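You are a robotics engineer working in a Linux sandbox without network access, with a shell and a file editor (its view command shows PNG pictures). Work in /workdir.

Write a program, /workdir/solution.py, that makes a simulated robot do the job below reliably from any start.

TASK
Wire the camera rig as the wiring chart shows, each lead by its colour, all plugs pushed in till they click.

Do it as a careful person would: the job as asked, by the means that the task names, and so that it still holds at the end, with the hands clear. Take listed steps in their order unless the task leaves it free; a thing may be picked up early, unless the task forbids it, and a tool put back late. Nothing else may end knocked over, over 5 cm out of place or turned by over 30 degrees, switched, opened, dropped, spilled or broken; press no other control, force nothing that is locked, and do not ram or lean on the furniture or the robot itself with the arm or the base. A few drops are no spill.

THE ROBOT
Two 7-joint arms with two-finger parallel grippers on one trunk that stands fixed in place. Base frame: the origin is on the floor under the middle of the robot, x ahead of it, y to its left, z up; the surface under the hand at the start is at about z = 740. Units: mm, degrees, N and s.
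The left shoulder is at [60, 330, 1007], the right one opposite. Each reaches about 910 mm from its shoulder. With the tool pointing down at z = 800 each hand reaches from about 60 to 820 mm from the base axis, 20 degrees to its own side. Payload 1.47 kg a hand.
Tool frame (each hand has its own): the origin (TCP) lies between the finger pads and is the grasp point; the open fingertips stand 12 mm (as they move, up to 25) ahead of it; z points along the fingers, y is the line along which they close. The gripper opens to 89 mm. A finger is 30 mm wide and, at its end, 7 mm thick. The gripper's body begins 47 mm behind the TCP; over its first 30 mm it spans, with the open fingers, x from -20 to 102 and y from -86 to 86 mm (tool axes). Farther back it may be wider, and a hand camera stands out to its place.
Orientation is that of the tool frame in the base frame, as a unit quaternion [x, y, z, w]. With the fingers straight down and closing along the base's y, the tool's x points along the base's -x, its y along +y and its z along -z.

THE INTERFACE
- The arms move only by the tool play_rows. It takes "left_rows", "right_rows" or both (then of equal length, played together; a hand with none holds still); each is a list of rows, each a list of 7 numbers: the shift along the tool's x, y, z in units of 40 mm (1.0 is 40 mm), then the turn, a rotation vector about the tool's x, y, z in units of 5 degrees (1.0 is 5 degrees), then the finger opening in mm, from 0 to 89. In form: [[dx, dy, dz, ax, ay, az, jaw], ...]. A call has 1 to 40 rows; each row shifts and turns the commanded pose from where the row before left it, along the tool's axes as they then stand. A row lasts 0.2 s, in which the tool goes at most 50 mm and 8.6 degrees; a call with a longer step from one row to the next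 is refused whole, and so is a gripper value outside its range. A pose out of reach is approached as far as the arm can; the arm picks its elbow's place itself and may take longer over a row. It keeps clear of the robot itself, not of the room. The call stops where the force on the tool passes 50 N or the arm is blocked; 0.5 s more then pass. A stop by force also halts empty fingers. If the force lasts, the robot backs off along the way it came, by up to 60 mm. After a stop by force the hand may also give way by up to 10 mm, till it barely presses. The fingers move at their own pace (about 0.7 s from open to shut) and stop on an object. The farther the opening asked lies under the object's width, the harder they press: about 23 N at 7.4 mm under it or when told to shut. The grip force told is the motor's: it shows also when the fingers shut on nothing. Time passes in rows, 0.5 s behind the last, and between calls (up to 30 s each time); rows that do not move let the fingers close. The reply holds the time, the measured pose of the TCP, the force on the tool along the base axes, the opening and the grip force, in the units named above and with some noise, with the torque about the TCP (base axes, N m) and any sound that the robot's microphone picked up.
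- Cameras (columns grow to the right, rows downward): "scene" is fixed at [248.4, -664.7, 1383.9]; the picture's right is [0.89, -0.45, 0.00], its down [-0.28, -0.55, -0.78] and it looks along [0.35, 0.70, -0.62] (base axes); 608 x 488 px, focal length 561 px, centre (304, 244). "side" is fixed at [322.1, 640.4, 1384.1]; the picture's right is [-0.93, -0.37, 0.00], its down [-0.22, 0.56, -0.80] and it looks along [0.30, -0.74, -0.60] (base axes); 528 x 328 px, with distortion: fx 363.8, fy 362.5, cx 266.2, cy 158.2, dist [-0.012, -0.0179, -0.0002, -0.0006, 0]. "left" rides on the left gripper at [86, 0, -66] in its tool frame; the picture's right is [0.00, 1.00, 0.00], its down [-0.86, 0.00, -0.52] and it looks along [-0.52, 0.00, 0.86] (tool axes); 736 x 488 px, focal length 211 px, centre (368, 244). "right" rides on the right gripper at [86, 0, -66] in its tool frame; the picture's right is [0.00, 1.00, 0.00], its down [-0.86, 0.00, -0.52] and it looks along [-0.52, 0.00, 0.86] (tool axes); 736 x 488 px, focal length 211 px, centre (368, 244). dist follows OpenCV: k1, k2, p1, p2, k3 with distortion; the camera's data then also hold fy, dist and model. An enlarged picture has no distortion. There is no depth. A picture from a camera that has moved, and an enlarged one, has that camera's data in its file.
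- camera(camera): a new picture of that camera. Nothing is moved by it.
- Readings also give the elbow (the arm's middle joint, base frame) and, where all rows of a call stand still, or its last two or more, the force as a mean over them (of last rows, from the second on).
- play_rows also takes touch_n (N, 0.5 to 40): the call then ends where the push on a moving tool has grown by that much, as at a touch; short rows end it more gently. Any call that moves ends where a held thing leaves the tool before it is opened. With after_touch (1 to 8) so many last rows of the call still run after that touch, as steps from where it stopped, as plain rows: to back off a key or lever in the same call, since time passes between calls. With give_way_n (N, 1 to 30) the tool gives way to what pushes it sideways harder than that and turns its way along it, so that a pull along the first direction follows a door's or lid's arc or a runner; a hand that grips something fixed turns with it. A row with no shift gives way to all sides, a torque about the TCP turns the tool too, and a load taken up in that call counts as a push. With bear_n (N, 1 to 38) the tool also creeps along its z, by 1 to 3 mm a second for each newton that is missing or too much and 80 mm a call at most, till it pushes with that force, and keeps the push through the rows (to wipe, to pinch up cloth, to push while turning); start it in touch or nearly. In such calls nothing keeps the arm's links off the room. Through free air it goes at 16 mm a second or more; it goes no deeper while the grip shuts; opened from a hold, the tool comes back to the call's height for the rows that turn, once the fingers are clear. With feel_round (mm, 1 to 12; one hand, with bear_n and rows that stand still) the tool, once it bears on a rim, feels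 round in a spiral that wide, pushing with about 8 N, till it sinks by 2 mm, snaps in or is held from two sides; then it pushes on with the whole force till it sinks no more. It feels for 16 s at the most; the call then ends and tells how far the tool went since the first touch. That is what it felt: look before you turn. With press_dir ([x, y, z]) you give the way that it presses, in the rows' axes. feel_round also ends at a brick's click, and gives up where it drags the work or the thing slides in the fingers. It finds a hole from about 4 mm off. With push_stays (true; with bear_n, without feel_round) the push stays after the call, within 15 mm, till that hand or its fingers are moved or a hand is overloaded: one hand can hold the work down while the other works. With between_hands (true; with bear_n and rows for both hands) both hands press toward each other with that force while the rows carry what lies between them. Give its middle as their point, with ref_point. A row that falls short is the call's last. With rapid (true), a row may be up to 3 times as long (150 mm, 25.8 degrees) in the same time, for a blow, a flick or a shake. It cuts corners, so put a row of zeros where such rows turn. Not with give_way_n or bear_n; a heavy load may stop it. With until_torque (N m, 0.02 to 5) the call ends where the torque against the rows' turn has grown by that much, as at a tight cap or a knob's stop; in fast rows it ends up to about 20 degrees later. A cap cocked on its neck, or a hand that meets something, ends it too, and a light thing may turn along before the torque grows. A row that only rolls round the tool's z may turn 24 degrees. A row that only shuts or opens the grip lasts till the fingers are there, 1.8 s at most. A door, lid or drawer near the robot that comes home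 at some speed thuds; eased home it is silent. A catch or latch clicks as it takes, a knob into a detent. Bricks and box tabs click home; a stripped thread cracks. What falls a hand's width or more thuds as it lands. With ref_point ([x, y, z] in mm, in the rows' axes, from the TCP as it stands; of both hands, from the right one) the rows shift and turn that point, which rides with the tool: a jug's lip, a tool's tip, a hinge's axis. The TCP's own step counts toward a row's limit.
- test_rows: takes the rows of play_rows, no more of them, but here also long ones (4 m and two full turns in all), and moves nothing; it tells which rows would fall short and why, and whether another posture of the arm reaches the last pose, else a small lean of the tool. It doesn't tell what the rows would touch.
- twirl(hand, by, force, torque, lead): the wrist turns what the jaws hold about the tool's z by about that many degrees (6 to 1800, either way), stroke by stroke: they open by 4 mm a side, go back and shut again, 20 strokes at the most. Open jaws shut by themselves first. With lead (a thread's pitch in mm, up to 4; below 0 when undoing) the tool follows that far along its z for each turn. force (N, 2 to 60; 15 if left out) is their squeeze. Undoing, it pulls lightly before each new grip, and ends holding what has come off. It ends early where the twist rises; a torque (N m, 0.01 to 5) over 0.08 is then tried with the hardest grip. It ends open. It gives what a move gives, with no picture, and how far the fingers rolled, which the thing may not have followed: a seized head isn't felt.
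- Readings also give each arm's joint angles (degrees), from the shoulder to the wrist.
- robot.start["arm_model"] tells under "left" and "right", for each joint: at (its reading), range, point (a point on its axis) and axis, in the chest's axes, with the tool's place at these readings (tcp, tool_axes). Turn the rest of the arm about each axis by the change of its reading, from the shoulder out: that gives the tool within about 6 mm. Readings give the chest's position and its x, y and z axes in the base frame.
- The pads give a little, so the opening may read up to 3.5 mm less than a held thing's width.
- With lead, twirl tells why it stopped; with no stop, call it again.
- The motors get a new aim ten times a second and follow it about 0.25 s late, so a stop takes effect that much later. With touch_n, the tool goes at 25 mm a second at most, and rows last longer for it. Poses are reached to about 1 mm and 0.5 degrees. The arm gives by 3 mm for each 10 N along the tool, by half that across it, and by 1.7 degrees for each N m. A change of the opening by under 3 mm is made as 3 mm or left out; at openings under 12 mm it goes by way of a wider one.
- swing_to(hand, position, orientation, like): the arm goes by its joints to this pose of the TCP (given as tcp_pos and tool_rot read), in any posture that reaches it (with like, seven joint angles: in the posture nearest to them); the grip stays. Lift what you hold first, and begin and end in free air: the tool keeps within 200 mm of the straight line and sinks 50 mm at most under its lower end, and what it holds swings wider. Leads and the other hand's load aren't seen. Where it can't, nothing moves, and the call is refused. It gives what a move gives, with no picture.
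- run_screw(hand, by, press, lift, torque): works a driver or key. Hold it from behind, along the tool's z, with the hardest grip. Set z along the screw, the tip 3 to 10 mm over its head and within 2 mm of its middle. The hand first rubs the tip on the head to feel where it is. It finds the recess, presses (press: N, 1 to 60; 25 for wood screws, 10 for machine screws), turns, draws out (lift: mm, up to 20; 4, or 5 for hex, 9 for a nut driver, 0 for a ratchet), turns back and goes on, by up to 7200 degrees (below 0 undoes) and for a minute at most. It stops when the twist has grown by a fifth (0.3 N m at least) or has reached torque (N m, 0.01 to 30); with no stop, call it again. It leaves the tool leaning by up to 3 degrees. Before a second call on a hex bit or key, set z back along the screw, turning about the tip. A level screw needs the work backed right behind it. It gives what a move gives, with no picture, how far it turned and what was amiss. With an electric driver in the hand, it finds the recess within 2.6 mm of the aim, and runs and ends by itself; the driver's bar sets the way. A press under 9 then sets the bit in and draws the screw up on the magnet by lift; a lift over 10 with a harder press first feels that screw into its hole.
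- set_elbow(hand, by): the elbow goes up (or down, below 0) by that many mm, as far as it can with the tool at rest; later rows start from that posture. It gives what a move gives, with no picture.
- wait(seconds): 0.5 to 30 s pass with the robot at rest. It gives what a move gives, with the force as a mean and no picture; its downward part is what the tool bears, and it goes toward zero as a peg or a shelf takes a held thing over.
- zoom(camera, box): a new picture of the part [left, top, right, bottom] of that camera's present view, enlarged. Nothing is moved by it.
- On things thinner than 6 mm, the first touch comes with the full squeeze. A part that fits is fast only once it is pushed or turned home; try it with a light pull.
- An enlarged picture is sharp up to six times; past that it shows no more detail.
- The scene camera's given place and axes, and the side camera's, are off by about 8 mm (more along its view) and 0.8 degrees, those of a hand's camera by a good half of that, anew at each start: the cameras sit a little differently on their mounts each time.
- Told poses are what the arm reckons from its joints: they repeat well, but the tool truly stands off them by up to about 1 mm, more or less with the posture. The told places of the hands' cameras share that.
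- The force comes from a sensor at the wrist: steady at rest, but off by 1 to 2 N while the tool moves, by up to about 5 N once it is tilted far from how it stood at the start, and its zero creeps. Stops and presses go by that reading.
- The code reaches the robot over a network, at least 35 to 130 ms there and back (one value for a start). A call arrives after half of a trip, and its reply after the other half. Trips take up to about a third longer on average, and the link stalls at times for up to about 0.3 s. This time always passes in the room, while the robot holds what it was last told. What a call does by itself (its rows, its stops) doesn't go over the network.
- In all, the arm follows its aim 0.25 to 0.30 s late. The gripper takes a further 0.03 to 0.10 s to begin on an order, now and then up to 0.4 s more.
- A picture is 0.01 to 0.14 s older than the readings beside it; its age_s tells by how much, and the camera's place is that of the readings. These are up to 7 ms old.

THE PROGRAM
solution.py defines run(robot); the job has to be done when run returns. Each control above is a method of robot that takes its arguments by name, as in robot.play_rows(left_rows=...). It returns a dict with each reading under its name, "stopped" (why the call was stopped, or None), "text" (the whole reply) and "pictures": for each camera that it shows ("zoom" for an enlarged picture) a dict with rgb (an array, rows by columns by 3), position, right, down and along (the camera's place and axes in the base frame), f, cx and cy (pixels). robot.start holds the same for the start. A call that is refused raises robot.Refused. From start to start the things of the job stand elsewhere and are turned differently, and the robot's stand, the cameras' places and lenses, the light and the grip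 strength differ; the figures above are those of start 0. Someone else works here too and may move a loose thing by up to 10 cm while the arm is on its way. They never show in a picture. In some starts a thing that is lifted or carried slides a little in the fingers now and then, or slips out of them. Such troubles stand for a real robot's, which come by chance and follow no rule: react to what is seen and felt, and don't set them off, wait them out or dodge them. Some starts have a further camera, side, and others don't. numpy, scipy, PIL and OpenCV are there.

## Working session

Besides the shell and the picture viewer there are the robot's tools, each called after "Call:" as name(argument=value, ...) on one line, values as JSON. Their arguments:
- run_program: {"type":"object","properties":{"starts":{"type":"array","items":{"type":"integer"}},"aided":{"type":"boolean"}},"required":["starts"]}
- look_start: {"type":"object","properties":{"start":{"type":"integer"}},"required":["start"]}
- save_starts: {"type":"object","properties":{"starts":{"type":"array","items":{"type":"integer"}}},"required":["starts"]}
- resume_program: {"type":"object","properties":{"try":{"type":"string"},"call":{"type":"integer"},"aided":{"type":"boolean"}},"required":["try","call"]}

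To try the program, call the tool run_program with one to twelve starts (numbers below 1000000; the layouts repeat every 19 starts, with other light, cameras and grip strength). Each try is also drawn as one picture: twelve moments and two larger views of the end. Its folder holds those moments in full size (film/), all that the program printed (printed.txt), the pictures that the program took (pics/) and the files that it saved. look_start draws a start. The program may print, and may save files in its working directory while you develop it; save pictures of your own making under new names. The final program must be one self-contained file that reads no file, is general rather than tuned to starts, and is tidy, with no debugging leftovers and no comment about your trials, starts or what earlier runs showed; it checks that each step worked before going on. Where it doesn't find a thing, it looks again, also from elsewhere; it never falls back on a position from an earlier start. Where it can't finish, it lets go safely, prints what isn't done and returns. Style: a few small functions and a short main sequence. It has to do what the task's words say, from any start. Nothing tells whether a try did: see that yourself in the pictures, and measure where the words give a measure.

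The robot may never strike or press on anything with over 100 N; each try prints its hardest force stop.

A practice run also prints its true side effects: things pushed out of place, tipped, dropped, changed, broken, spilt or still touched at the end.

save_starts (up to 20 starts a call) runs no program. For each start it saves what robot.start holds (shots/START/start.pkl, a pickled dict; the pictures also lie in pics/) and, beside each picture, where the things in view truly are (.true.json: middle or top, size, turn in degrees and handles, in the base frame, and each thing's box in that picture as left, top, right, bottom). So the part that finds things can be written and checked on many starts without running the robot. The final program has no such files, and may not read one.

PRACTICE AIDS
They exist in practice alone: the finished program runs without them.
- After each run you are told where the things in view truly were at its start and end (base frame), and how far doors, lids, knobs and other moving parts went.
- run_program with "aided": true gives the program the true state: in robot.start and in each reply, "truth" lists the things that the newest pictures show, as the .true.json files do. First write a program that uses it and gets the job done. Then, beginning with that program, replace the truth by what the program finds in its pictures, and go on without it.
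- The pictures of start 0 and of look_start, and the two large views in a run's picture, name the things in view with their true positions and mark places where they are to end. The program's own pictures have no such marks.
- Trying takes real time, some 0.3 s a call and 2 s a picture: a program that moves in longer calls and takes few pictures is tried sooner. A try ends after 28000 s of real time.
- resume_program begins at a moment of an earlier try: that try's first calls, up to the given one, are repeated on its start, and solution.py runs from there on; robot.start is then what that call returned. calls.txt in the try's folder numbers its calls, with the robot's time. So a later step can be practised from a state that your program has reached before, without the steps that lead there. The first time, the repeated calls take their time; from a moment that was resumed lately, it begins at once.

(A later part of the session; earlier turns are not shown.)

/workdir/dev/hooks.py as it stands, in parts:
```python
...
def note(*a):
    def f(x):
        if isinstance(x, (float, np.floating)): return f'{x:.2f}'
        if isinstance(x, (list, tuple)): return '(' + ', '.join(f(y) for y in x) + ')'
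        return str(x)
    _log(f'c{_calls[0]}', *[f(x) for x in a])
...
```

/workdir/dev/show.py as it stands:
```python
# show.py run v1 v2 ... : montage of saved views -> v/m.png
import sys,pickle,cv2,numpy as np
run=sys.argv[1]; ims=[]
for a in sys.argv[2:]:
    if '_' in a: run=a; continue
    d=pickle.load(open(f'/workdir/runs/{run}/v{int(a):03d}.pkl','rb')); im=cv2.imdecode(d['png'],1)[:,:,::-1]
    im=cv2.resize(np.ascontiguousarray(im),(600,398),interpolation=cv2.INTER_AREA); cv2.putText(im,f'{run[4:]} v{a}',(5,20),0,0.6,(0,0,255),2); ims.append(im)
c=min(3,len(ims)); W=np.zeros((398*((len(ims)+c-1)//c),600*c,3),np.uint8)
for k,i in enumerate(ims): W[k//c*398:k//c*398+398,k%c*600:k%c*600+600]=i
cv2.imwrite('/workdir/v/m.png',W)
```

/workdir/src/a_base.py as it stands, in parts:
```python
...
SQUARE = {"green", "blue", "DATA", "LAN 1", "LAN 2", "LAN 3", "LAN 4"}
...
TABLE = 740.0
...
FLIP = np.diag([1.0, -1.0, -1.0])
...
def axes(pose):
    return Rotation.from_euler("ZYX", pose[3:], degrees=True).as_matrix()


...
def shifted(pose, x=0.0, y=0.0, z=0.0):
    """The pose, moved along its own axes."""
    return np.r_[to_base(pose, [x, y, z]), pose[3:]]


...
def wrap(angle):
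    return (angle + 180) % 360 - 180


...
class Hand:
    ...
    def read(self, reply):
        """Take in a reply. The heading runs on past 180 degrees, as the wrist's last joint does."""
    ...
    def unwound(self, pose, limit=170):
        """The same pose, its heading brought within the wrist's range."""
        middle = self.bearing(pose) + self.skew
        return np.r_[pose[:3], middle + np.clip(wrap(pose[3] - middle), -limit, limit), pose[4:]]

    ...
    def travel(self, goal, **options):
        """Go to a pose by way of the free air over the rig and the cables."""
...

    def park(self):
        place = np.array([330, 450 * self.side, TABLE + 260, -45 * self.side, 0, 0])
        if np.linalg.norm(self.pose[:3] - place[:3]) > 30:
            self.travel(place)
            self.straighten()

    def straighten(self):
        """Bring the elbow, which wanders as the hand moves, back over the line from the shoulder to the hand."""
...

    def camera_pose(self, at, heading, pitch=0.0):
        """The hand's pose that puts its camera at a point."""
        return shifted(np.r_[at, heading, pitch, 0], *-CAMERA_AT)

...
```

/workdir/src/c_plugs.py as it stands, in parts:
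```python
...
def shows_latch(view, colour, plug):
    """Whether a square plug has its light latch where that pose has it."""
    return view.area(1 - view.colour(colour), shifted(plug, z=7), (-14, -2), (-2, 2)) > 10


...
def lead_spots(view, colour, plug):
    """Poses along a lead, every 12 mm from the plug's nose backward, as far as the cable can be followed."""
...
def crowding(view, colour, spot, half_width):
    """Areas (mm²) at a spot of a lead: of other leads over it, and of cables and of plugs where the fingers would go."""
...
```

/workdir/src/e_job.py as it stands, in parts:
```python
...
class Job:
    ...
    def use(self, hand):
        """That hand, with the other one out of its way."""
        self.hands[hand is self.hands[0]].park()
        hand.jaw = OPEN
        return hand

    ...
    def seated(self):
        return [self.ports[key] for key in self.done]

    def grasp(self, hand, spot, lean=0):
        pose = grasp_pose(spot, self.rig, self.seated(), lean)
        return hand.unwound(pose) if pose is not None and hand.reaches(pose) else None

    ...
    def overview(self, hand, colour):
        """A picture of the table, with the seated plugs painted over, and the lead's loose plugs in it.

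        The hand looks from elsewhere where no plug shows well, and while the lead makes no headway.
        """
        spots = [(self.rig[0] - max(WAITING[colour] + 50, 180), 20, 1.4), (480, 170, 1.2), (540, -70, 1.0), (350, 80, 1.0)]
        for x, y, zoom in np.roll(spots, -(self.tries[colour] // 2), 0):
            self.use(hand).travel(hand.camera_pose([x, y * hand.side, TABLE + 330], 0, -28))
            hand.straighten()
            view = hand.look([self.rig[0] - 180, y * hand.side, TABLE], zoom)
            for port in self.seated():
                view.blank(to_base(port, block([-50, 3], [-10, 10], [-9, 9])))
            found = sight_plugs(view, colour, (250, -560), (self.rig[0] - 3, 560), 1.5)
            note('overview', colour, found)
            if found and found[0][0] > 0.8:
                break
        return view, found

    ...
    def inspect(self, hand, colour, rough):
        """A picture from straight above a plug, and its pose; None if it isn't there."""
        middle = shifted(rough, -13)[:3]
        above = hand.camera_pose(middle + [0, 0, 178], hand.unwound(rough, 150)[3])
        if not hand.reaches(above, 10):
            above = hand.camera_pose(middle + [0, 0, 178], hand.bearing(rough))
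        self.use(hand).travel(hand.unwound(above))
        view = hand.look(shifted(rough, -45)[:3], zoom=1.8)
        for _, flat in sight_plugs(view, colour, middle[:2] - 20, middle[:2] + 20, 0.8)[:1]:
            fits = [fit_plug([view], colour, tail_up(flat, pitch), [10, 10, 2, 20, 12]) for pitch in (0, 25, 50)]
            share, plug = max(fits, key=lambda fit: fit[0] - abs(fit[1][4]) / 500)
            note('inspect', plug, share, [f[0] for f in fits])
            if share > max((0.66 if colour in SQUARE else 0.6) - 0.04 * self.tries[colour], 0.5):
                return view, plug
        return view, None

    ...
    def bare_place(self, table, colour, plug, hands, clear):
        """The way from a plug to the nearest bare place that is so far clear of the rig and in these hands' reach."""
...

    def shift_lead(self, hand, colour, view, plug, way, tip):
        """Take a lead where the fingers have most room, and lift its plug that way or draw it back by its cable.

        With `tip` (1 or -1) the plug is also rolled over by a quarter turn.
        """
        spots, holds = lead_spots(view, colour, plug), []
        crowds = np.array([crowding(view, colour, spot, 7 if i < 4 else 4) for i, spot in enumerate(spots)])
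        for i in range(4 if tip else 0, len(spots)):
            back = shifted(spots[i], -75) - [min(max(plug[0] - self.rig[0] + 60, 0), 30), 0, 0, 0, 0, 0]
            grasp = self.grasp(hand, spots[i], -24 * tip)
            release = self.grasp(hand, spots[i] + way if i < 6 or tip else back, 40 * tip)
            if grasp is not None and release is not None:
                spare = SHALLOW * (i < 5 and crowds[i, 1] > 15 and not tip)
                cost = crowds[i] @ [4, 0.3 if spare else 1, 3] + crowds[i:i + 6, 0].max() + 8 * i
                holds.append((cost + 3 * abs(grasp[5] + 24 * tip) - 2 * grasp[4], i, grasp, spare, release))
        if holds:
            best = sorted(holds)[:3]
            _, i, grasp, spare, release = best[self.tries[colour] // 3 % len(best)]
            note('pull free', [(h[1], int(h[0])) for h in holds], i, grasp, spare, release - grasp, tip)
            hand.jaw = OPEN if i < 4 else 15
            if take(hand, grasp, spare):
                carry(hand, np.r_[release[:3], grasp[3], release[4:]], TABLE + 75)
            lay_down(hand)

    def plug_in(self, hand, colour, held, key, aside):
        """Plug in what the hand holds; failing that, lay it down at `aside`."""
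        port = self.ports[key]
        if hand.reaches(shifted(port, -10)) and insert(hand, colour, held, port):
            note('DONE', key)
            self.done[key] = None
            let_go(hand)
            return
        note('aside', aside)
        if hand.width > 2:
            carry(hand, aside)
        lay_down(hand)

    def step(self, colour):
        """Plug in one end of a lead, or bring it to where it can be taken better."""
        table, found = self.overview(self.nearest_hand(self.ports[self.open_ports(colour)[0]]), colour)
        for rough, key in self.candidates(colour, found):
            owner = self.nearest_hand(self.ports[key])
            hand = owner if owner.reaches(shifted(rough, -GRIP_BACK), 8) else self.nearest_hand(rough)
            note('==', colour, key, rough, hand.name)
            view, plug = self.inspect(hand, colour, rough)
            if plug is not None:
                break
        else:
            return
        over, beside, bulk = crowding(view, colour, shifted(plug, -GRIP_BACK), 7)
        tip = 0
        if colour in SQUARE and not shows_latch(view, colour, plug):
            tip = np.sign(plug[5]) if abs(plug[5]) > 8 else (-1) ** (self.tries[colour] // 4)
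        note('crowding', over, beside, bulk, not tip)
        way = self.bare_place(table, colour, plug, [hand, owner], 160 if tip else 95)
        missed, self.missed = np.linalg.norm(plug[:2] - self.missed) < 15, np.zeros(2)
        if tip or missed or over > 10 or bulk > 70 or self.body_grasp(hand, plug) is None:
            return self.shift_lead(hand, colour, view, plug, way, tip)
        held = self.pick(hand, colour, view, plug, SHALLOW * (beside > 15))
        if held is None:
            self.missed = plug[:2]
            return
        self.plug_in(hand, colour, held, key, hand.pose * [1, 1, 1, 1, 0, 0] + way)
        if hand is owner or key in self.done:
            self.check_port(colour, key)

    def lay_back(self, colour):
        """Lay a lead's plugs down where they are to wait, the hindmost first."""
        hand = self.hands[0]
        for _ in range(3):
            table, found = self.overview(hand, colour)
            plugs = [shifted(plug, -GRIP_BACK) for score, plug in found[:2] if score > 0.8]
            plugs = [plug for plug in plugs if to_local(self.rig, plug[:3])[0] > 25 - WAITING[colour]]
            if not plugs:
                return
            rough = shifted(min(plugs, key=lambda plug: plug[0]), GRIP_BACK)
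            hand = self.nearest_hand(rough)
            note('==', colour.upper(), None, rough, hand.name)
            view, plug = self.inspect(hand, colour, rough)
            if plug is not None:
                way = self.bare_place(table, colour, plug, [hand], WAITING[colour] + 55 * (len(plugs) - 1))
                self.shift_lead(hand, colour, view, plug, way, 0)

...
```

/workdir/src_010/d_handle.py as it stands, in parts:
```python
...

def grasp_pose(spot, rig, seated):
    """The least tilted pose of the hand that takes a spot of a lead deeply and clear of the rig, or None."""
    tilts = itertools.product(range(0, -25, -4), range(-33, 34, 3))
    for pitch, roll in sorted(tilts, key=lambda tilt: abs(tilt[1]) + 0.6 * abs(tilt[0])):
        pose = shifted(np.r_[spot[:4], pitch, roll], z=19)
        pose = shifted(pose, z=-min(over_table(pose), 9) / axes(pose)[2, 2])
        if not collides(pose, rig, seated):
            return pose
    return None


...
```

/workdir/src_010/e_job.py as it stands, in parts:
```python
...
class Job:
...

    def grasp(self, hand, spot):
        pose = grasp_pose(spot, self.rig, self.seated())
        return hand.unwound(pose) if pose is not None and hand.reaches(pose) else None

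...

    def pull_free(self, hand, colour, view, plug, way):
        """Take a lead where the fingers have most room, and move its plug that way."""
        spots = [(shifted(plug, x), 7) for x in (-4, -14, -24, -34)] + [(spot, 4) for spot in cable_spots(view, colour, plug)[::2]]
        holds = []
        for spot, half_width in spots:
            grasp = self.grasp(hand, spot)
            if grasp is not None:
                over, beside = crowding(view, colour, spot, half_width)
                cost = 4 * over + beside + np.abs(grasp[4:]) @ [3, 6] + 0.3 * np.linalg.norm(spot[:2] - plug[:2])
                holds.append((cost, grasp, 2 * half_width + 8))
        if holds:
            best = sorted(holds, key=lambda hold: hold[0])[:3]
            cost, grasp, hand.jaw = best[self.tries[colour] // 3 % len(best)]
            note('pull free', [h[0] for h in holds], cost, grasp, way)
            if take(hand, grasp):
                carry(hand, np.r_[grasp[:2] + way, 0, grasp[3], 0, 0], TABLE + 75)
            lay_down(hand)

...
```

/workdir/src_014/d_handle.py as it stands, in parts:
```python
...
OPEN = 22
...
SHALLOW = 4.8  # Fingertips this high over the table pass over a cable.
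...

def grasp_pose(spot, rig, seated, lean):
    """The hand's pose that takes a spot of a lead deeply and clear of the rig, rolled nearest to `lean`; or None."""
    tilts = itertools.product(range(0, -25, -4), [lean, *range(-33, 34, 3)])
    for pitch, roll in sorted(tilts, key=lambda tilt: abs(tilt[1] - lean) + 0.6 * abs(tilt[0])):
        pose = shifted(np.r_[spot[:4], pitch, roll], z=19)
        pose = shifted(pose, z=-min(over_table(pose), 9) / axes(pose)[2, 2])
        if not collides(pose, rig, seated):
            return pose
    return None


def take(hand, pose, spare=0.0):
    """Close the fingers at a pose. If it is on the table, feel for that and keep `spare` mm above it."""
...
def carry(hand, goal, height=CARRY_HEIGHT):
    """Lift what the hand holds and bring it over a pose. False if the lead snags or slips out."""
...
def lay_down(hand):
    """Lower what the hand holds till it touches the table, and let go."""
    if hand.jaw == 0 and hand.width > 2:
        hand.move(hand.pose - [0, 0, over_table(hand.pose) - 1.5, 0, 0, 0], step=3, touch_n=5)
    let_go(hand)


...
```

```bash
cd /workdir && python - <<'EOF'
def sub(f,a,b,n=1):
    s=open(f).read(); assert s.count(a)==n,(f,a,s.count(a)); open(f,'w').write(s.replace(a,b))
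E='src/e_job.py'; D='src/d_handle.py'
s=open(E).read()
i=s.index('    def shift_lead('); j=s.index('    def plug_in(')
s=s[:i]+'''    def shift_lead(self, hand, colour, view, plug, way):
        """Take a lead where the fingers have most room, and lift its plug that way or draw it back by its cable."""
        spots, holds = lead_spots(view, colour, plug), []
        crowds = np.array([crowding(view, colour, spot, 7 if i < 4 else 4) for i, spot in enumerate(spots)])
        for i, spot in enumerate(spots):
            back = shifted(spot, -75) - [np.clip(plug[0] - self.rig[0] + 60, 0, 30), 0, 0, 0, 0, 0]
            grasp, release = self.grasp(hand, spot), self.grasp(hand, spot + way if i < 6 else back)
            if grasp is not None and release is not None:
                spare = SHALLOW * (i < 5 and crowds[i, 1] > 15)
                cost = crowds[i] @ [4, 0.3 if spare else 1, 3] + crowds[i:i + 6, 0].max() + 8 * i
                holds.append((cost + 3 * abs(grasp[5]) - 2 * grasp[4], i, grasp, spare, release))
        if holds:
            best = sorted(holds)[:3]
            _, i, grasp, spare, release = best[self.tries[colour] // 3 % len(best)]
            note('pull free', [(h[1], int(h[0])) for h in holds], i, grasp, spare, release - grasp)
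            hand.jaw = OPEN if i < 4 else 15
            if take(hand, grasp, spare):
                carry(hand, np.r_[release[:3], grasp[3], release[4:]], TABLE + 75)
            lay_down(hand)

'''+s[j:]
open(E,'w').write(s)
sub(E,'''        tip = 0
        if colour in SQUARE and not shows_latch(view, colour, plug):
            tip = np.sign(plug[5]) if abs(plug[5]) > 8 else (-1) ** (self.tries[colour] // 4)
        note('crowding', over, beside, bulk, not tip)
        way = self.bare_place(table, colour, plug, [hand, owner], 160 if tip else 95)
''','''        note('crowding', over, beside, bulk, colour not in SQUARE or shows_latch(view, colour, plug))
        way = self.bare_place(table, colour, plug, [hand, owner], 95)
''')
sub(E,'if tip or missed or','if missed or')
sub(E,'view, plug, way, tip)','view, plug, way)')
sub(E,'view, plug, way, 0)','view, plug, way)')
sub(E,'''        self.plug_in(hand, colour, held, key, hand.pose * [1, 1, 1, 1, 0, 0] + way)
''','''        aside = hand.pose * [1, 1, 1, 1, 0, 0] + way
        if hand is owner and colour in SQUARE and not shows_latch(view, colour, plug):
            aside = hand.unwound(shifted(self.ports[key], -130 - 30 * (self.tries[colour] % 3)))
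        self.plug_in(hand, colour, held, key, aside)
''')
sub(E,'''    def grasp(self, hand, spot, lean=0):
        pose = grasp_pose(spot, self.rig, self.seated(), lean)''','''    def grasp(self, hand, spot):
        pose = grasp_pose(spot, self.rig, self.seated())''')
sub(D,'''def grasp_pose(spot, rig, seated, lean):
    """The hand's pose that takes a spot of a lead deeply and clear of the rig, rolled nearest to `lean`; or None."""
    tilts = itertools.product(range(0, -25, -4), [lean, *range(-33, 34, 3)])
    for pitch, roll in sorted(tilts, key=lambda tilt: abs(tilt[1] - lean) + 0.6 * abs(tilt[0])):''','''def grasp_pose(spot, rig, seated):
    """The most upright pose of the hand that takes a spot of a lead deeply and clear of the rig, or None."""
    tilts = itertools.product(range(0, -25, -4), range(-33, 34, 3))
    for pitch, roll in sorted(tilts, key=lambda tilt: abs(tilt[1]) + 0.6 * abs(tilt[0])):''')
EOF
python dev/mk_resume.py 014_start60 476 "job.wire('blue')"
```

```text
8 {('CAMERA A', 'SYNC'): 0.0, ('TRIGGER', 'OUT 2'): 0.0, ('SWITCH', 'LAN 1'): 0.0, ('CAMERA A', 'DATA'): 0.0, ('CAMERA B', 'DATA'): 0.0}
```

Call:
resume_program(try="014_start60", call=476, aided=true)

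```text
start 60: the program ran to its end; ended at 1190 s after 177 calls; force stops 0; side effects: none; picture: runs/020_start60/film.png
truly, at the start (base frame, mm): yellow lead middle [643.0, 282.0, 743.0]; yellow plug middle [622.0, 129.0, 746.0], turned 167.0 degrees; yellow plug middle [665.0, 119.0, 746.0], turned 167.0 degrees; green lead middle [634.0, -195.0, 743.0]; green plug middle [595.0, -48.0, 746.0], turned 23.0 degrees; green plug middle [637.0, -31.0, 746.0], turned 22.0 degrees; orange lead middle [550.0, 289.0, 743.0]; orange plug middle [512.0, 132.0, 746.0], turned 174.0 degrees; orange plug middle [556.0, 127.0, 746.0], turned 174.0 degrees; blue lead middle [602.0, -116.0, 743.0]; blue plug middle [530.0, 29.0, 746.0], turned 18.0 degrees; blue plug middle [572.0, 43.0, 746.0], turned 21.0 degrees
truly, at the end (base frame, mm): yellow lead middle [537.0, 227.0, 761.0]; yellow plug middle [688.0, 140.0, 790.0], turned -90.0 degrees; yellow plug middle [688.0, 343.0, 790.0], turned -90.0 degrees; green lead middle [546.0, 164.0, 765.0]; green plug middle [687.0, 307.0, 790.0], turned -90.0 degrees; green plug middle [687.0, 11.0, 790.0], turned -88.0 degrees; orange lead middle [412.0, 286.0, 743.0]; orange plug middle [346.0, 133.0, 747.0], turned 163.0 degrees; orange plug middle [405.0, 126.0, 747.0], turned 176.0 degrees; blue lead middle [625.0, -91.0, 770.0]; blue plug middle [553.0, -57.0, 754.0], turned 89.0 degrees; blue plug middle [688.0, -252.0, 790.0], turned -90.0 degrees
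```

```bash
cd /workdir && cat runs/020_start60/log.txt | grep -v "overview\|call.*stop= the force\| touch " | sed -E 's/pull free \(\(.*\)\) ([0-9])/pull \1/' | cut -c1-150 | sed 's/  */ /g' | head -48; python dev/show.py 020_start60 4 5 6 9 10 11
```

```text
 [v001] right call 6 q [66, -24, -3]
c6 == blue (SWITCH, LAN 3) [ 377.8 -48.8 746.3 -160. 0. 0. ] right
 [v002] right call 10 blue plug [391.0, -46.0, 746.0] hd 21.0 tilt 90 local [ 86.5 1. -112. ] q [157, -39, -109]
c10 inspect [ 378.9 -48.1 745.4 -159.5 1.9 0.5] 0.74 (0.74, 0.71, 0.44)
c10 crowding 0.00 0.00 0.00 False
 [v003] right call 14 blue plug [391.0, -46.0, 746.0] hd 21.0 tilt 90 local [ 6.9 2.4 -106.8] q [141, -31, -96]
c14 pick [ 378.9 -48.2 746.6 -159.6 0.8 1.6] 0.50 [-0. 0.1] 0.00
c21 grip 0.80 [-0.4 0.4 -0.4] 15.00
c21 held [ 19. -0. -19.5 -0. -0. 0. ]
 [v004] right call 25 blue plug [663.0, -63.0, 818.0] hd -180.0 tilt 90 local [ 6.9 -0.5 -18.9] q [173, -54, -130]
c25 in hand [ 19. -0. -19.8 0. 0.2 1. ] 0.77
c25 aside [569.9 -61.6 790. -0.2 0. 0. ]
 call 28 t=924.3 right [570.2, -60.9, 770.0] F=[-0.3, 0.5, 0.6] heard=None stop=: the force on the tool changed by as much as was asked; the comman
 [v005] right call 35 q [165, -46, -121]
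c35 check (SWITCH, LAN 3) None
 [v006] right call 39 blue plug [512.0, -6.0, 752.0] hd -117.0 tilt 101 local [ 79.8 13.6 -290.7] q [66, -23, -3]
c39 == blue (SWITCH, LAN 3) [517.3 6.7 746.3 70. 0. 0. ] right
 [v007] right call 43 blue plug [512.0, -6.0, 752.0] hd -117.0 tilt 101 local [ 85.8 1.1 -107.2] q [73, 15, -45]
c43 inspect [517.3 6.4 747.5 71.7 -0. 47.2] 0.52 (0.52, 0.48, 0.40)
c43 == blue (SWITCH, LAN 3) [ 679.3 -298.7 746.3 -70. 0. 0. ] right
 [v008] right call 47 q [56, 48, -60]
c47 == blue (SWITCH, LAN 3) [ 493.6 -74.3 746.3 -100. 0. 0. ] right
 [v009] right call 51 blue plug [512.0, -6.0, 752.0] hd -117.0 tilt 101 local [ 29.8 6.6 -105.9] q [88, 48, -66]
 [v010] right call 55 q [48, -29, -21]
c55 == blue (SWITCH, LAN 3) [518.8 12.7 746.3 70. 0. 0. ] right
 [v011] right call 59 blue plug [512.0, -6.0, 752.0] hd -117.0 tilt 101 local [ 79.7 0.5 -106.2] q [75, 17, -46]
c59 inspect [518.6 5.8 747.4 69.7 0.4 -22.9] 0.40 (0.40, 0.40, 0.42)
c59 == blue (SWITCH, LAN 3) [ 661. -283. 746.3 -90. 0. 0. ] right
 [v012] right call 63 q [55, 53, -62]
c63 inspect [ 664.8 -253.6 746.7 -154.6 9.7 6.1] 0.24 (0.24, 0.24, 0.22)
c63 == blue (SWITCH, LAN 3) [644.7 52. 746.3 40. 0. 0. ] right
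 [v013] right call 67 q [65, 38, -42]
 [v014] right call 71 q [49, -29, -21]
c71 == blue (SWITCH, LAN 3) [518.8 12.7 746.3 70. 0. 0. ] right
 [v015] right call 75 blue plug [512.0, -6.0, 752.0] hd -117.0 tilt 101 local [ 79.4 0.4 -105.9] q [75, 17, -47]
c75 inspect [517.2 6. 747.3 71.7 0.8 41.5] 0.49 (0.49, 0.44, 0.42)
c75 == blue (SWITCH, LAN 3) [ 661. -283. 746.3 -90. 0. 0. ] right
 [v016] right call 79 q [55, 53, -62]
c79 inspect [ 663.1 -254.2 746.4 -153.7 5.9 5.7] 0.24 (0.24, 0.24, 0.26)
c79 == blue (SWITCH, LAN 3) [644.7 52. 746.3 40. 0. 0. ] right
 [v017] right call 83 q [65, 39, -43]
 [v018] right call 87 q [32, 11, 16]
c87 == blue (SWITCH, LAN 3) [515.8 6.7 746.3 70. 0. 0. ] right
 [v019] right call 91 blue plug [512.0, -6.0, 752.0] hd -117.0 tilt 101 local [ 85. -0.3 -106.6] q [10, 11, 19]
c91 inspect [517.2 6.5 747.8 71.7 -0.4 47.5] 0.48 (0.48, 0.40, 0.41)
c91 == blue (SWITCH, LAN 3) [690.7 -8.3 746.3 110. 0. 0. ] right
 [v020] right call 95 q [18, 35, 10]
c95 == blue (SWITCH, LAN 3) [ 657.4 -312.8 746.3 -80. 0. 0. ] right
```

View /workdir/v/m.png

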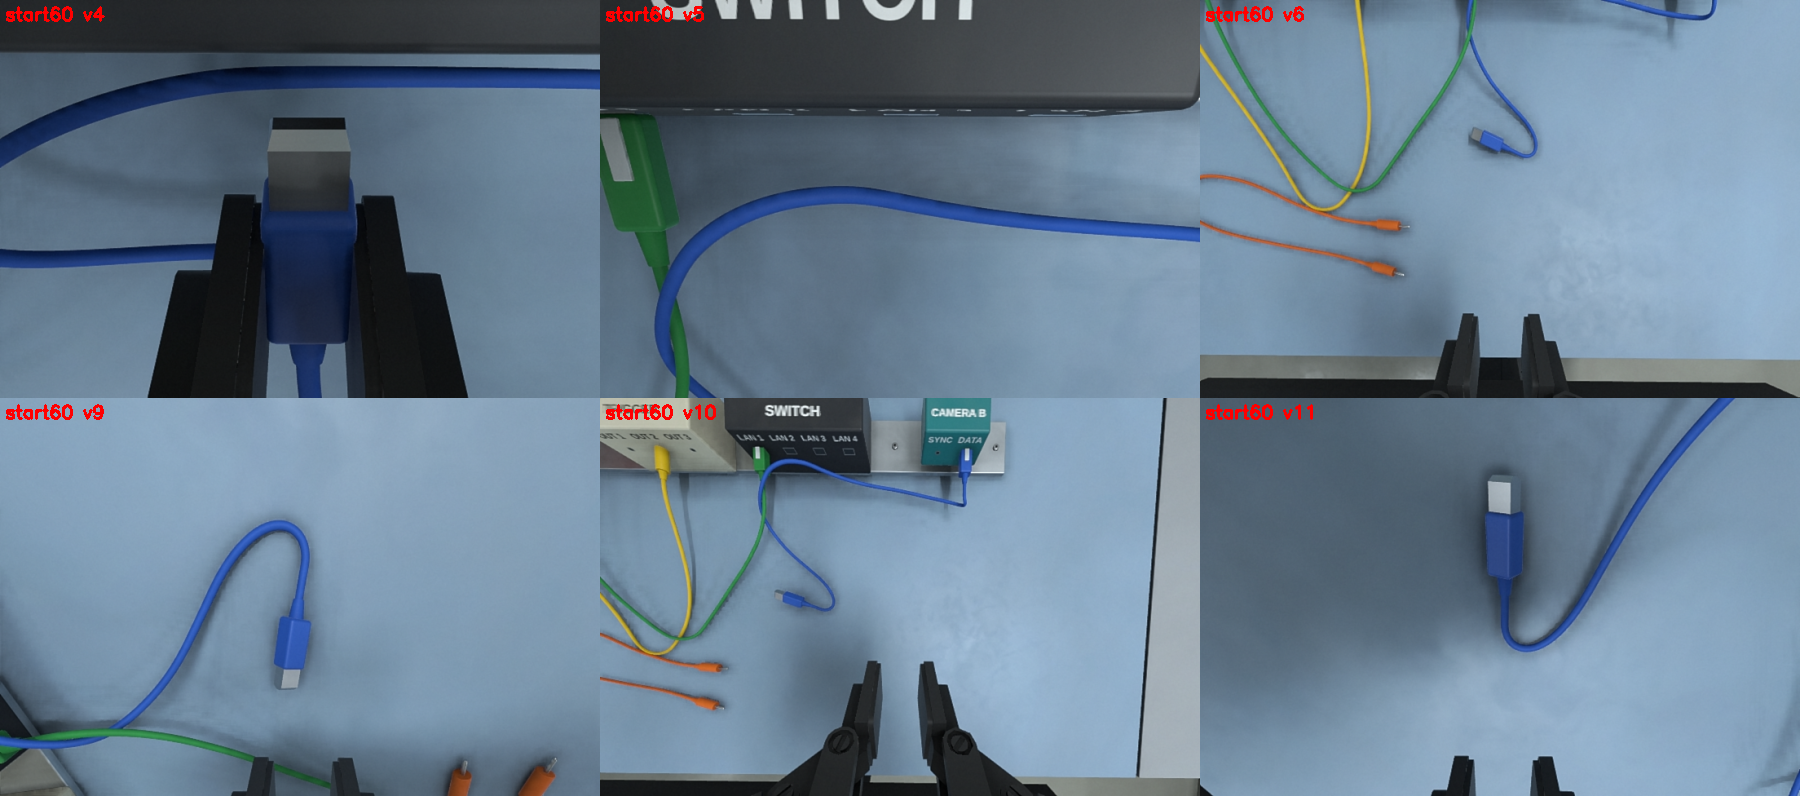

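```bash
cd /workdir && python - <<'EOF'
def sub(f,a,b,n=1):
    s=open(f).read(); assert s.count(a)==n,(f,a,s.count(a)); open(f,'w').write(s.replace(a,b))
A,E='src/a_base.py','src/e_job.py'
s=open(A).read()
i=s.index('    def park('); j=s.index('    def camera_pose(')
s=s[:i]+'''    def ready_for(self, goal):
        """High in the free air, turn the wrist as a pose needs it and set the elbow, which wanders, straight again."""
        self.travel(np.r_[min(self.pose[0], 450), self.pose[1], TABLE + 250, self.pose[3:]])
        bearing, wrist = self.bearing(self.pose), np.clip(wrap(goal[3] - self.bearing(goal)), -150, 150)
        turn = Rotation.from_matrix(axes([0, 0, 0, bearing + wrist, 0, 0]) @ FLIP).as_quat()
        like = np.array([-self.side * bearing, 0, 0, 110, 0, 80, self.side * wrist])
        with contextlib.suppress(self.robot.Refused):
            self.read(self.robot.swing_to(hand=self.name, position=self.pose[:3].tolist(),
                                          orientation=turn.tolist(), like=like.tolist()))

    def park(self):
        place = np.array([330, 450 * self.side, TABLE + 250, -45 * self.side, 0, 0])
        if np.linalg.norm(self.pose[:3] - place[:3]) > 30:
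            self.travel(place)
            self.ready_for(place)

'''+s[j:]
open(A,'w').write(s)
sub(E,'''            hand.straighten()
''','')
sub(E,'''        middle = shifted(rough, -13)[:3]
''','''        self.use(hand).ready_for(rough)
        middle = shifted(rough, -13)[:3]
''')
sub(E,'''        self.use(hand).travel(hand.unwound(above))
''','''        hand.travel(hand.unwound(above))
''')
sub(E,'''not shows_latch(view, colour, plug):
            aside =''','''not shows_latch(view, colour, plug):
            # Which side of a plug is up follows from how its lead lies, so lay that as it is to end.
            aside =''')
EOF
./build.sh; python -m py_compile solution.py
```

```text
(no output)
```

Call:
run_program(starts=[79,81,82,85,86,87,88,89,91,92,93,94], aided=true)

```text
start 79: the program ran to its end; ended at 2210 s after 1257 calls; force stops 0; side effects: none; picture: runs/021_start79/film.png
truly, at the start (base frame, mm): yellow lead middle [643.0, 282.0, 743.0]; yellow plug middle [622.0, 129.0, 746.0], turned 167.0 degrees; yellow plug middle [665.0, 119.0, 746.0], turned 167.0 degrees; green lead middle [634.0, -195.0, 743.0]; green plug middle [595.0, -48.0, 746.0], turned 23.0 degrees; green plug middle [637.0, -31.0, 746.0], turned 22.0 degrees; orange lead middle [550.0, 289.0, 743.0]; orange plug middle [512.0, 132.0, 746.0], turned 174.0 degrees; orange plug middle [556.0, 127.0, 746.0], turned 174.0 degrees; blue lead middle [602.0, -116.0, 743.0]; blue plug middle [530.0, 29.0, 746.0], turned 18.0 degrees; blue plug middle [572.0, 43.0, 746.0], turned 21.0 degrees
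truly, at the end (base frame, mm): yellow lead middle [537.0, 226.0, 761.0]; yellow plug middle [688.0, 140.0, 790.0], turned -90.0 degrees; yellow plug middle [688.0, 343.0, 790.0], turned -90.0 degrees; green lead middle [555.0, 130.0, 764.0]; green plug middle [687.0, 307.0, 790.0], turned -89.0 degrees; green plug middle [687.0, 12.0, 790.0], turned -89.0 degrees; orange lead middle [574.0, -44.0, 761.0]; orange plug middle [688.0, -217.0, 790.0], turned -90.0 degrees; orange plug middle [688.0, 100.0, 790.0], turned -90.0 degrees; blue lead middle [569.0, -108.0, 760.0]; blue plug middle [464.0, -54.0, 750.0], turned 145.0 degrees; blue plug middle [688.0, -252.0, 790.0], turned -91.0 degrees
Not done: the blue lead is not in SWITCH LAN 3.

start 81: the program ran to its end; ended at 925 s after 547 calls; force stops 0; side effects: none; picture: runs/021_start81/film.png
truly, at the start (base frame, mm): yellow lead middle [591.0, 172.0, 743.0]; yellow plug middle [614.0, 13.0, 746.0], turned -162.0 degrees; yellow plug middle [650.0, 21.0, 746.0], turned -166.0 degrees; green lead middle [582.0, -377.0, 744.0]; green plug middle [583.0, -216.0, 747.0], turned -7.0 degrees; green plug middle [625.0, -221.0, 746.0], turned -8.0 degrees; orange lead middle [545.0, 43.0, 743.0]; orange plug middle [613.0, -104.0, 746.0], turned -147.0 degrees; orange plug middle [650.0, -80.0, 746.0], turned -146.0 degrees; blue lead middle [527.0, -258.0, 743.0]; blue plug middle [473.0, -106.0, 746.0], turned 12.0 degrees; blue plug middle [516.0, -97.0, 746.0], turned 12.0 degrees
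truly, at the end (base frame, mm): yellow lead middle [536.0, 148.0, 760.0]; yellow plug middle [688.0, 40.0, 790.0], turned -90.0 degrees; yellow plug middle [688.0, 243.0, 790.0], turned -90.0 degrees; green lead middle [546.0, 56.0, 763.0]; green plug middle [687.0, 207.0, 790.0], turned -90.0 degrees; green plug middle [688.0, -87.0, 790.0], turned -90.0 degrees; orange lead middle [548.0, -156.0, 764.0]; orange plug middle [688.0, -317.0, 790.0], turned -90.0 degrees; orange plug middle [688.0, 0.0, 790.0], turned -90.0 degrees; blue lead middle [535.0, -262.0, 761.0]; blue plug middle [688.0, -164.0, 790.0], turned -90.0 degrees; blue plug middle [688.0, -353.0, 790.0], turned -90.0 degrees

start 82: the program ran to its end; ended at 1171 s after 627 calls; force stops 0; side effects: none; picture: runs/021_start82/film.png
truly, at the start (base frame, mm): yellow lead middle [642.0, 134.0, 743.0]; yellow plug middle [582.0, -14.0, 746.0], turned 163.0 degrees; yellow plug middle [624.0, -27.0, 746.0], turned 163.0 degrees; green lead middle [564.0, -317.0, 743.0]; green plug middle [588.0, -163.0, 746.0], turned -14.0 degrees; green plug middle [628.0, -165.0, 746.0], turned -19.0 degrees; orange lead middle [536.0, 259.0, 743.0]; orange plug middle [491.0, 103.0, 746.0], turned 172.0 degrees; orange plug middle [535.0, 97.0, 746.0], turned 172.0 degrees; blue lead middle [462.0, -212.0, 743.0]; blue plug middle [515.0, -53.0, 746.0], turned -26.0 degrees; blue plug middle [548.0, -86.0, 746.0], turned -15.0 degrees
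truly, at the end (base frame, mm): yellow lead middle [536.0, 194.0, 760.0]; yellow plug middle [688.0, 90.0, 790.0], turned -90.0 degrees; yellow plug middle [688.0, 293.0, 790.0], turned -90.0 degrees; green lead middle [546.0, 108.0, 761.0]; green plug middle [687.0, 257.0, 790.0], turned -90.0 degrees; green plug middle [688.0, -37.0, 790.0], turned -90.0 degrees; orange lead middle [576.0, -108.0, 764.0]; orange plug middle [688.0, -267.0, 790.0], turned -90.0 degrees; orange plug middle [688.0, 50.0, 790.0], turned -90.0 degrees; blue lead middle [535.0, -212.0, 762.0]; blue plug middle [687.0, -114.0, 790.0], turned -90.0 degrees; blue plug middle [688.0, -303.0, 790.0], turned -90.0 degrees

start 85: the program ran to its end; ended at 979 s after 572 calls; force stops 0; side effects: none; picture: runs/021_start85/film.png
truly, at the start (base frame, mm): yellow lead middle [662.0, 284.0, 743.0]; yellow plug middle [617.0, 136.0, 746.0], turned 157.0 degrees; yellow plug middle [658.0, 119.0, 746.0], turned 157.0 degrees; green lead middle [625.0, -204.0, 743.0]; green plug middle [603.0, -44.0, 746.0], turned 0.0 degrees; green plug middle [647.0, -44.0, 746.0], turned 0.0 degrees; orange lead middle [578.0, 210.0, 743.0]; orange plug middle [534.0, 54.0, 746.0], turned 172.0 degrees; orange plug middle [577.0, 48.0, 746.0], turned 172.0 degrees; blue lead middle [545.0, -200.0, 743.0]; blue plug middle [522.0, -40.0, 746.0], turned 0.0 degrees; blue plug middle [566.0, -40.0, 746.0], turned 0.0 degrees
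truly, at the end (base frame, mm): yellow lead middle [537.0, 177.0, 761.0]; yellow plug middle [688.0, 90.0, 790.0], turned -90.0 degrees; yellow plug middle [688.0, 293.0, 790.0], turned -90.0 degrees; green lead middle [546.0, 106.0, 763.0]; green plug middle [687.0, 257.0, 790.0], turned -90.0 degrees; green plug middle [688.0, -38.0, 790.0], turned -90.0 degrees; orange lead middle [549.0, -108.0, 764.0]; orange plug middle [688.0, -267.0, 790.0], turned -90.0 degrees; orange plug middle [688.0, 50.0, 790.0], turned -90.0 degrees; blue lead middle [535.0, -212.0, 761.0]; blue plug middle [688.0, -114.0, 790.0], turned -90.0 degrees; blue plug middle [688.0, -303.0, 790.0], turned -90.0 degrees

start 86: the program ran to its end; ended at 926 s after 544 calls; force stops 0; side effects: none; picture: runs/021_start86/film.png
truly, at the start (base frame, mm): yellow lead middle [600.0, 245.0, 744.0]; yellow plug middle [631.0, 100.0, 747.0], turned -151.0 degrees; yellow plug middle [669.0, 88.0, 746.0], turned -167.0 degrees; green lead middle [585.0, -180.0, 743.0]; green plug middle [576.0, -19.0, 746.0], turned -4.0 degrees; green plug middle [620.0, -22.0, 746.0], turned -4.0 degrees; orange lead middle [547.0, 185.0, 744.0]; orange plug middle [478.0, 38.0, 746.0], turned 162.0 degrees; orange plug middle [520.0, 24.0, 746.0], turned 162.0 degrees; blue lead middle [431.0, -273.0, 743.0]; blue plug middle [467.0, -115.0, 746.0], turned -21.0 degrees; blue plug middle [509.0, -131.0, 746.0], turned -21.0 degrees
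truly, at the end (base frame, mm): yellow lead middle [547.0, 150.0, 765.0]; yellow plug middle [688.0, 90.0, 790.0], turned -90.0 degrees; yellow plug middle [688.0, 293.0, 790.0], turned -90.0 degrees; green lead middle [572.0, 83.0, 764.0]; green plug middle [687.0, 257.0, 790.0], turned -90.0 degrees; green plug middle [688.0, -38.0, 790.0], turned -90.0 degrees; orange lead middle [564.0, -67.0, 773.0]; orange plug middle [688.0, -267.0, 790.0], turned -90.0 degrees; orange plug middle [688.0, 50.0, 790.0], turned -90.0 degrees; blue lead middle [535.0, -212.0, 761.0]; blue plug middle [688.0, -114.0, 790.0], turned -90.0 degrees; blue plug middle [688.0, -303.0, 790.0], turned -90.0 degrees

start 87: the program ran to its end; ended at 966 s after 541 calls; force stops 0; side effects: none; picture: runs/021_start87/film.png
truly, at the start (base frame, mm): yellow lead middle [613.0, 263.0, 743.0]; yellow plug middle [580.0, 105.0, 746.0], turned 176.0 degrees; yellow plug middle [623.0, 102.0, 746.0], turned 176.0 degrees; green lead middle [600.0, -246.0, 743.0]; green plug middle [580.0, -85.0, 746.0], turned -1.0 degrees; green plug middle [624.0, -86.0, 746.0], turned -1.0 degrees; orange lead middle [568.0, 77.0, 743.0]; orange plug middle [624.0, 19.0, 746.0], turned 145.0 degrees; orange plug middle [660.0, -6.0, 746.0], turned 145.0 degrees; blue lead middle [459.0, -167.0, 743.0]; blue plug middle [481.0, -7.0, 746.0], turned -16.0 degrees; blue plug middle [524.0, -19.0, 746.0], turned -16.0 degrees
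truly, at the end (base frame, mm): yellow lead middle [536.0, 196.0, 761.0]; yellow plug middle [688.0, 90.0, 790.0], turned -90.0 degrees; yellow plug middle [688.0, 293.0, 790.0], turned -90.0 degrees; green lead middle [546.0, 108.0, 761.0]; green plug middle [688.0, 257.0, 790.0], turned -90.0 degrees; green plug middle [687.0, -38.0, 790.0], turned -90.0 degrees; orange lead middle [600.0, -142.0, 766.0]; orange plug middle [688.0, -267.0, 790.0], turned -90.0 degrees; orange plug middle [688.0, 50.0, 790.0], turned -90.0 degrees; blue lead middle [536.0, -214.0, 760.0]; blue plug middle [688.0, -114.0, 790.0], turned -90.0 degrees; blue plug middle [688.0, -303.0, 790.0], turned -90.0 degrees

start 88: the program ran to its end; ended at 955 s after 540 calls; force stops 0; side effects: none; picture: runs/021_start88/film.png
truly, at the start (base frame, mm): yellow lead middle [677.0, 218.0, 776.0]; yellow plug middle [587.0, 93.0, 746.0], turned 155.0 degrees; yellow plug middle [628.0, 74.0, 746.0], turned 155.0 degrees; green lead middle [621.0, -232.0, 743.0]; green plug middle [592.0, -73.0, 746.0], turned 3.0 degrees; green plug middle [636.0, -71.0, 746.0], turned 3.0 degrees; orange lead middle [519.0, 221.0, 743.0]; orange plug middle [445.0, 77.0, 746.0], turned 160.0 degrees; orange plug middle [486.0, 62.0, 746.0], turned 160.0 degrees; blue lead middle [492.0, -257.0, 743.0]; blue plug middle [479.0, -96.0, 746.0], turned -3.0 degrees; blue plug middle [523.0, -98.0, 746.0], turned -3.0 degrees
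truly, at the end (base frame, mm): yellow lead middle [555.0, 221.0, 787.0]; yellow plug middle [688.0, 90.0, 790.0], turned 90.0 degrees; yellow plug middle [688.0, 293.0, 790.0], turned -90.0 degrees; green lead middle [546.0, 109.0, 762.0]; green plug middle [688.0, 257.0, 790.0], turned -90.0 degrees; green plug middle [687.0, -38.0, 790.0], turned -90.0 degrees; orange lead middle [548.0, -107.0, 764.0]; orange plug middle [688.0, -267.0, 790.0], turned -90.0 degrees; orange plug middle [688.0, 50.0, 790.0], turned -90.0 degrees; blue lead middle [535.0, -212.0, 761.0]; blue plug middle [688.0, -114.0, 790.0], turned -90.0 degrees; blue plug middle [687.0, -303.0, 790.0], turned -90.0 degrees

start 89: the program ran to its end; ended at 1062 s after 617 calls; force stops 0; side effects: none; picture: runs/021_start89/film.png
truly, at the start (base frame, mm): yellow lead middle [664.0, 252.0, 743.0]; yellow plug middle [609.0, 110.0, 746.0], turned 150.0 degrees; yellow plug middle [647.0, 88.0, 746.0], turned 150.0 degrees; green lead middle [624.0, -242.0, 743.0]; green plug middle [588.0, -84.0, 746.0], turned 5.0 degrees; green plug middle [632.0, -80.0, 746.0], turned 5.0 degrees; orange lead middle [513.0, 210.0, 743.0]; orange plug middle [467.0, 54.0, 746.0], turned 171.0 degrees; orange plug middle [511.0, 48.0, 746.0], turned 171.0 degrees; blue lead middle [497.0, -261.0, 743.0]; blue plug middle [481.0, -100.0, 746.0], turned -2.0 degrees; blue plug middle [525.0, -102.0, 746.0], turned -2.0 degrees
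truly, at the end (base frame, mm): yellow lead middle [537.0, 177.0, 761.0]; yellow plug middle [688.0, 90.0, 790.0], turned -90.0 degrees; yellow plug middle [688.0, 293.0, 790.0], turned -90.0 degrees; green lead middle [545.0, 108.0, 763.0]; green plug middle [687.0, 257.0, 790.0], turned -90.0 degrees; green plug middle [687.0, -38.0, 790.0], turned -90.0 degrees; orange lead middle [549.0, -107.0, 764.0]; orange plug middle [688.0, -267.0, 790.0], turned -90.0 degrees; orange plug middle [688.0, 50.0, 790.0], turned -90.0 degrees; blue lead middle [535.0, -213.0, 761.0]; blue plug middle [688.0, -114.0, 790.0], turned -90.0 degrees; blue plug middle [688.0, -303.0, 790.0], turned -90.0 degrees

start 91: the program ran to its end; ended at 1093 s after 631 calls; force stops 0; side effects: none; picture: runs/021_start91/film.png
truly, at the start (base frame, mm): yellow lead middle [589.0, 270.0, 743.0]; yellow plug middle [589.0, 108.0, 746.0], turned -172.0 degrees; yellow plug middle [633.0, 114.0, 746.0], turned -172.0 degrees; green lead middle [659.0, -164.0, 743.0]; green plug middle [629.0, -12.0, 746.0], turned 16.0 degrees; green plug middle [671.0, 0.0, 746.0], turned 16.0 degrees; orange lead middle [471.0, 274.0, 743.0]; orange plug middle [482.0, 112.0, 746.0], turned -168.0 degrees; orange plug middle [525.0, 121.0, 746.0], turned -168.0 degrees; blue lead middle [425.0, -129.0, 743.0]; blue plug middle [472.0, 26.0, 746.0], turned -25.0 degrees; blue plug middle [512.0, 8.0, 746.0], turned -25.0 degrees
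truly, at the end (base frame, mm): yellow lead middle [536.0, 245.0, 760.0]; yellow plug middle [688.0, 140.0, 790.0], turned -90.0 degrees; yellow plug middle [688.0, 343.0, 790.0], turned -90.0 degrees; green lead middle [546.0, 167.0, 763.0]; green plug middle [688.0, 307.0, 790.0], turned -90.0 degrees; green plug middle [688.0, 12.0, 790.0], turned -90.0 degrees; orange lead middle [548.0, -57.0, 764.0]; orange plug middle [688.0, -217.0, 790.0], turned -90.0 degrees; orange plug middle [688.0, 100.0, 790.0], turned -90.0 degrees; blue lead middle [535.0, -162.0, 761.0]; blue plug middle [688.0, -64.0, 790.0], turned -90.0 degrees; blue plug middle [688.0, -253.0, 790.0], turned -90.0 degrees

start 92: the program ran to its end; ended at 981 s after 547 calls; force stops 0; side effects: none; picture: runs/021_start92/film.png
truly, at the start (base frame, mm): yellow lead middle [664.0, 242.0, 743.0]; yellow plug middle [616.0, 95.0, 746.0], turned 156.0 degrees; yellow plug middle [656.0, 77.0, 746.0], turned 156.0 degrees; green lead middle [656.0, -236.0, 743.0]; green plug middle [606.0, -90.0, 746.0], turned 24.0 degrees; green plug middle [646.0, -72.0, 746.0], turned 24.0 degrees; orange lead middle [530.0, 169.0, 743.0]; orange plug middle [558.0, 9.0, 746.0], turned -162.0 degrees; orange plug middle [600.0, 22.0, 746.0], turned -162.0 degrees; blue lead middle [465.0, -343.0, 743.0]; blue plug middle [471.0, -181.0, 746.0], turned -10.0 degrees; blue plug middle [514.0, -189.0, 746.0], turned -10.0 degrees
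truly, at the end (base frame, mm): yellow lead middle [537.0, 173.0, 762.0]; yellow plug middle [688.0, 90.0, 790.0], turned -90.0 degrees; yellow plug middle [688.0, 293.0, 790.0], turned -90.0 degrees; green lead middle [545.0, 116.0, 765.0]; green plug middle [687.0, 257.0, 790.0], turned -90.0 degrees; green plug middle [688.0, -38.0, 790.0], turned -90.0 degrees; orange lead middle [549.0, -107.0, 763.0]; orange plug middle [688.0, -267.0, 790.0], turned -90.0 degrees; orange plug middle [688.0, 50.0, 790.0], turned -90.0 degrees; blue lead middle [535.0, -212.0, 761.0]; blue plug middle [688.0, -114.0, 790.0], turned -90.0 degrees; blue plug middle [688.0, -303.0, 790.0], turned -90.0 degrees

start 93: the program ran to its end; ended at 941 s after 537 calls; force stops 0; side effects: none; picture: runs/021_start93/film.png
truly, at the start (base frame, mm): yellow lead middle [582.0, 250.0, 743.0]; yellow plug middle [604.0, 91.0, 746.0], turned -169.0 degrees; yellow plug middle [647.0, 99.0, 746.0], turned -160.0 degrees; green lead middle [644.0, -291.0, 743.0]; green plug middle [590.0, -138.0, 746.0], turned 12.0 degrees; green plug middle [633.0, -129.0, 746.0], turned 12.0 degrees; orange lead middle [491.0, 302.0, 744.0]; orange plug middle [485.0, 127.0, 746.0], turned -179.0 degrees; orange plug middle [527.0, 160.0, 746.0], turned -178.0 degrees; blue lead middle [472.0, -214.0, 743.0]; blue plug middle [496.0, -55.0, 746.0], turned -17.0 degrees; blue plug middle [539.0, -67.0, 746.0], turned -17.0 degrees
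truly, at the end (base frame, mm): yellow lead middle [536.0, 195.0, 760.0]; yellow plug middle [688.0, 90.0, 790.0], turned -90.0 degrees; yellow plug middle [688.0, 293.0, 790.0], turned -90.0 degrees; green lead middle [546.0, 108.0, 761.0]; green plug middle [687.0, 257.0, 790.0], turned -90.0 degrees; green plug middle [688.0, -37.0, 790.0], turned -90.0 degrees; orange lead middle [575.0, -108.0, 763.0]; orange plug middle [688.0, -267.0, 790.0], turned -90.0 degrees; orange plug middle [688.0, 50.0, 790.0], turned -90.0 degrees; blue lead middle [535.0, -212.0, 762.0]; blue plug middle [688.0, -114.0, 790.0], turned -90.0 degrees; blue plug middle [688.0, -303.0, 790.0], turned -90.0 degrees

start 94: the program ran to its end; ended at 956 s after 540 calls; force stops 0; side effects: none; picture: runs/021_start94/film.png
truly, at the start (base frame, mm): yellow lead middle [655.0, 264.0, 743.0]; yellow plug middle [590.0, 123.0, 747.0], turned 149.0 degrees; yellow plug middle [634.0, 100.0, 746.0], turned 149.0 degrees; green lead middle [656.0, -223.0, 744.0]; green plug middle [612.0, -75.0, 746.0], turned 20.0 degrees; green plug middle [653.0, -60.0, 746.0], turned 20.0 degrees; orange lead middle [579.0, 163.0, 743.0]; orange plug middle [569.0, 2.0, 746.0], turned -176.0 degrees; orange plug middle [612.0, 5.0, 746.0], turned -176.0 degrees; blue lead middle [618.0, -282.0, 743.0]; blue plug middle [514.0, -158.0, 746.0], turned 32.0 degrees; blue plug middle [552.0, -135.0, 746.0], turned 32.0 degrees
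truly, at the end (base frame, mm): yellow lead middle [538.0, 173.0, 761.0]; yellow plug middle [688.0, 90.0, 790.0], turned -90.0 degrees; yellow plug middle [688.0, 293.0, 790.0], turned -90.0 degrees; green lead middle [547.0, 123.0, 763.0]; green plug middle [687.0, 257.0, 790.0], turned -90.0 degrees; green plug middle [688.0, -38.0, 790.0], turned -90.0 degrees; orange lead middle [549.0, -107.0, 764.0]; orange plug middle [688.0, -267.0, 790.0], turned -90.0 degrees; orange plug middle [688.0, 50.0, 790.0], turned -90.0 degrees; blue lead middle [535.0, -212.0, 761.0]; blue plug middle [688.0, -114.0, 790.0], turned -90.0 degrees; blue plug middle [688.0, -303.0, 790.0], turned -90.0 degrees
```

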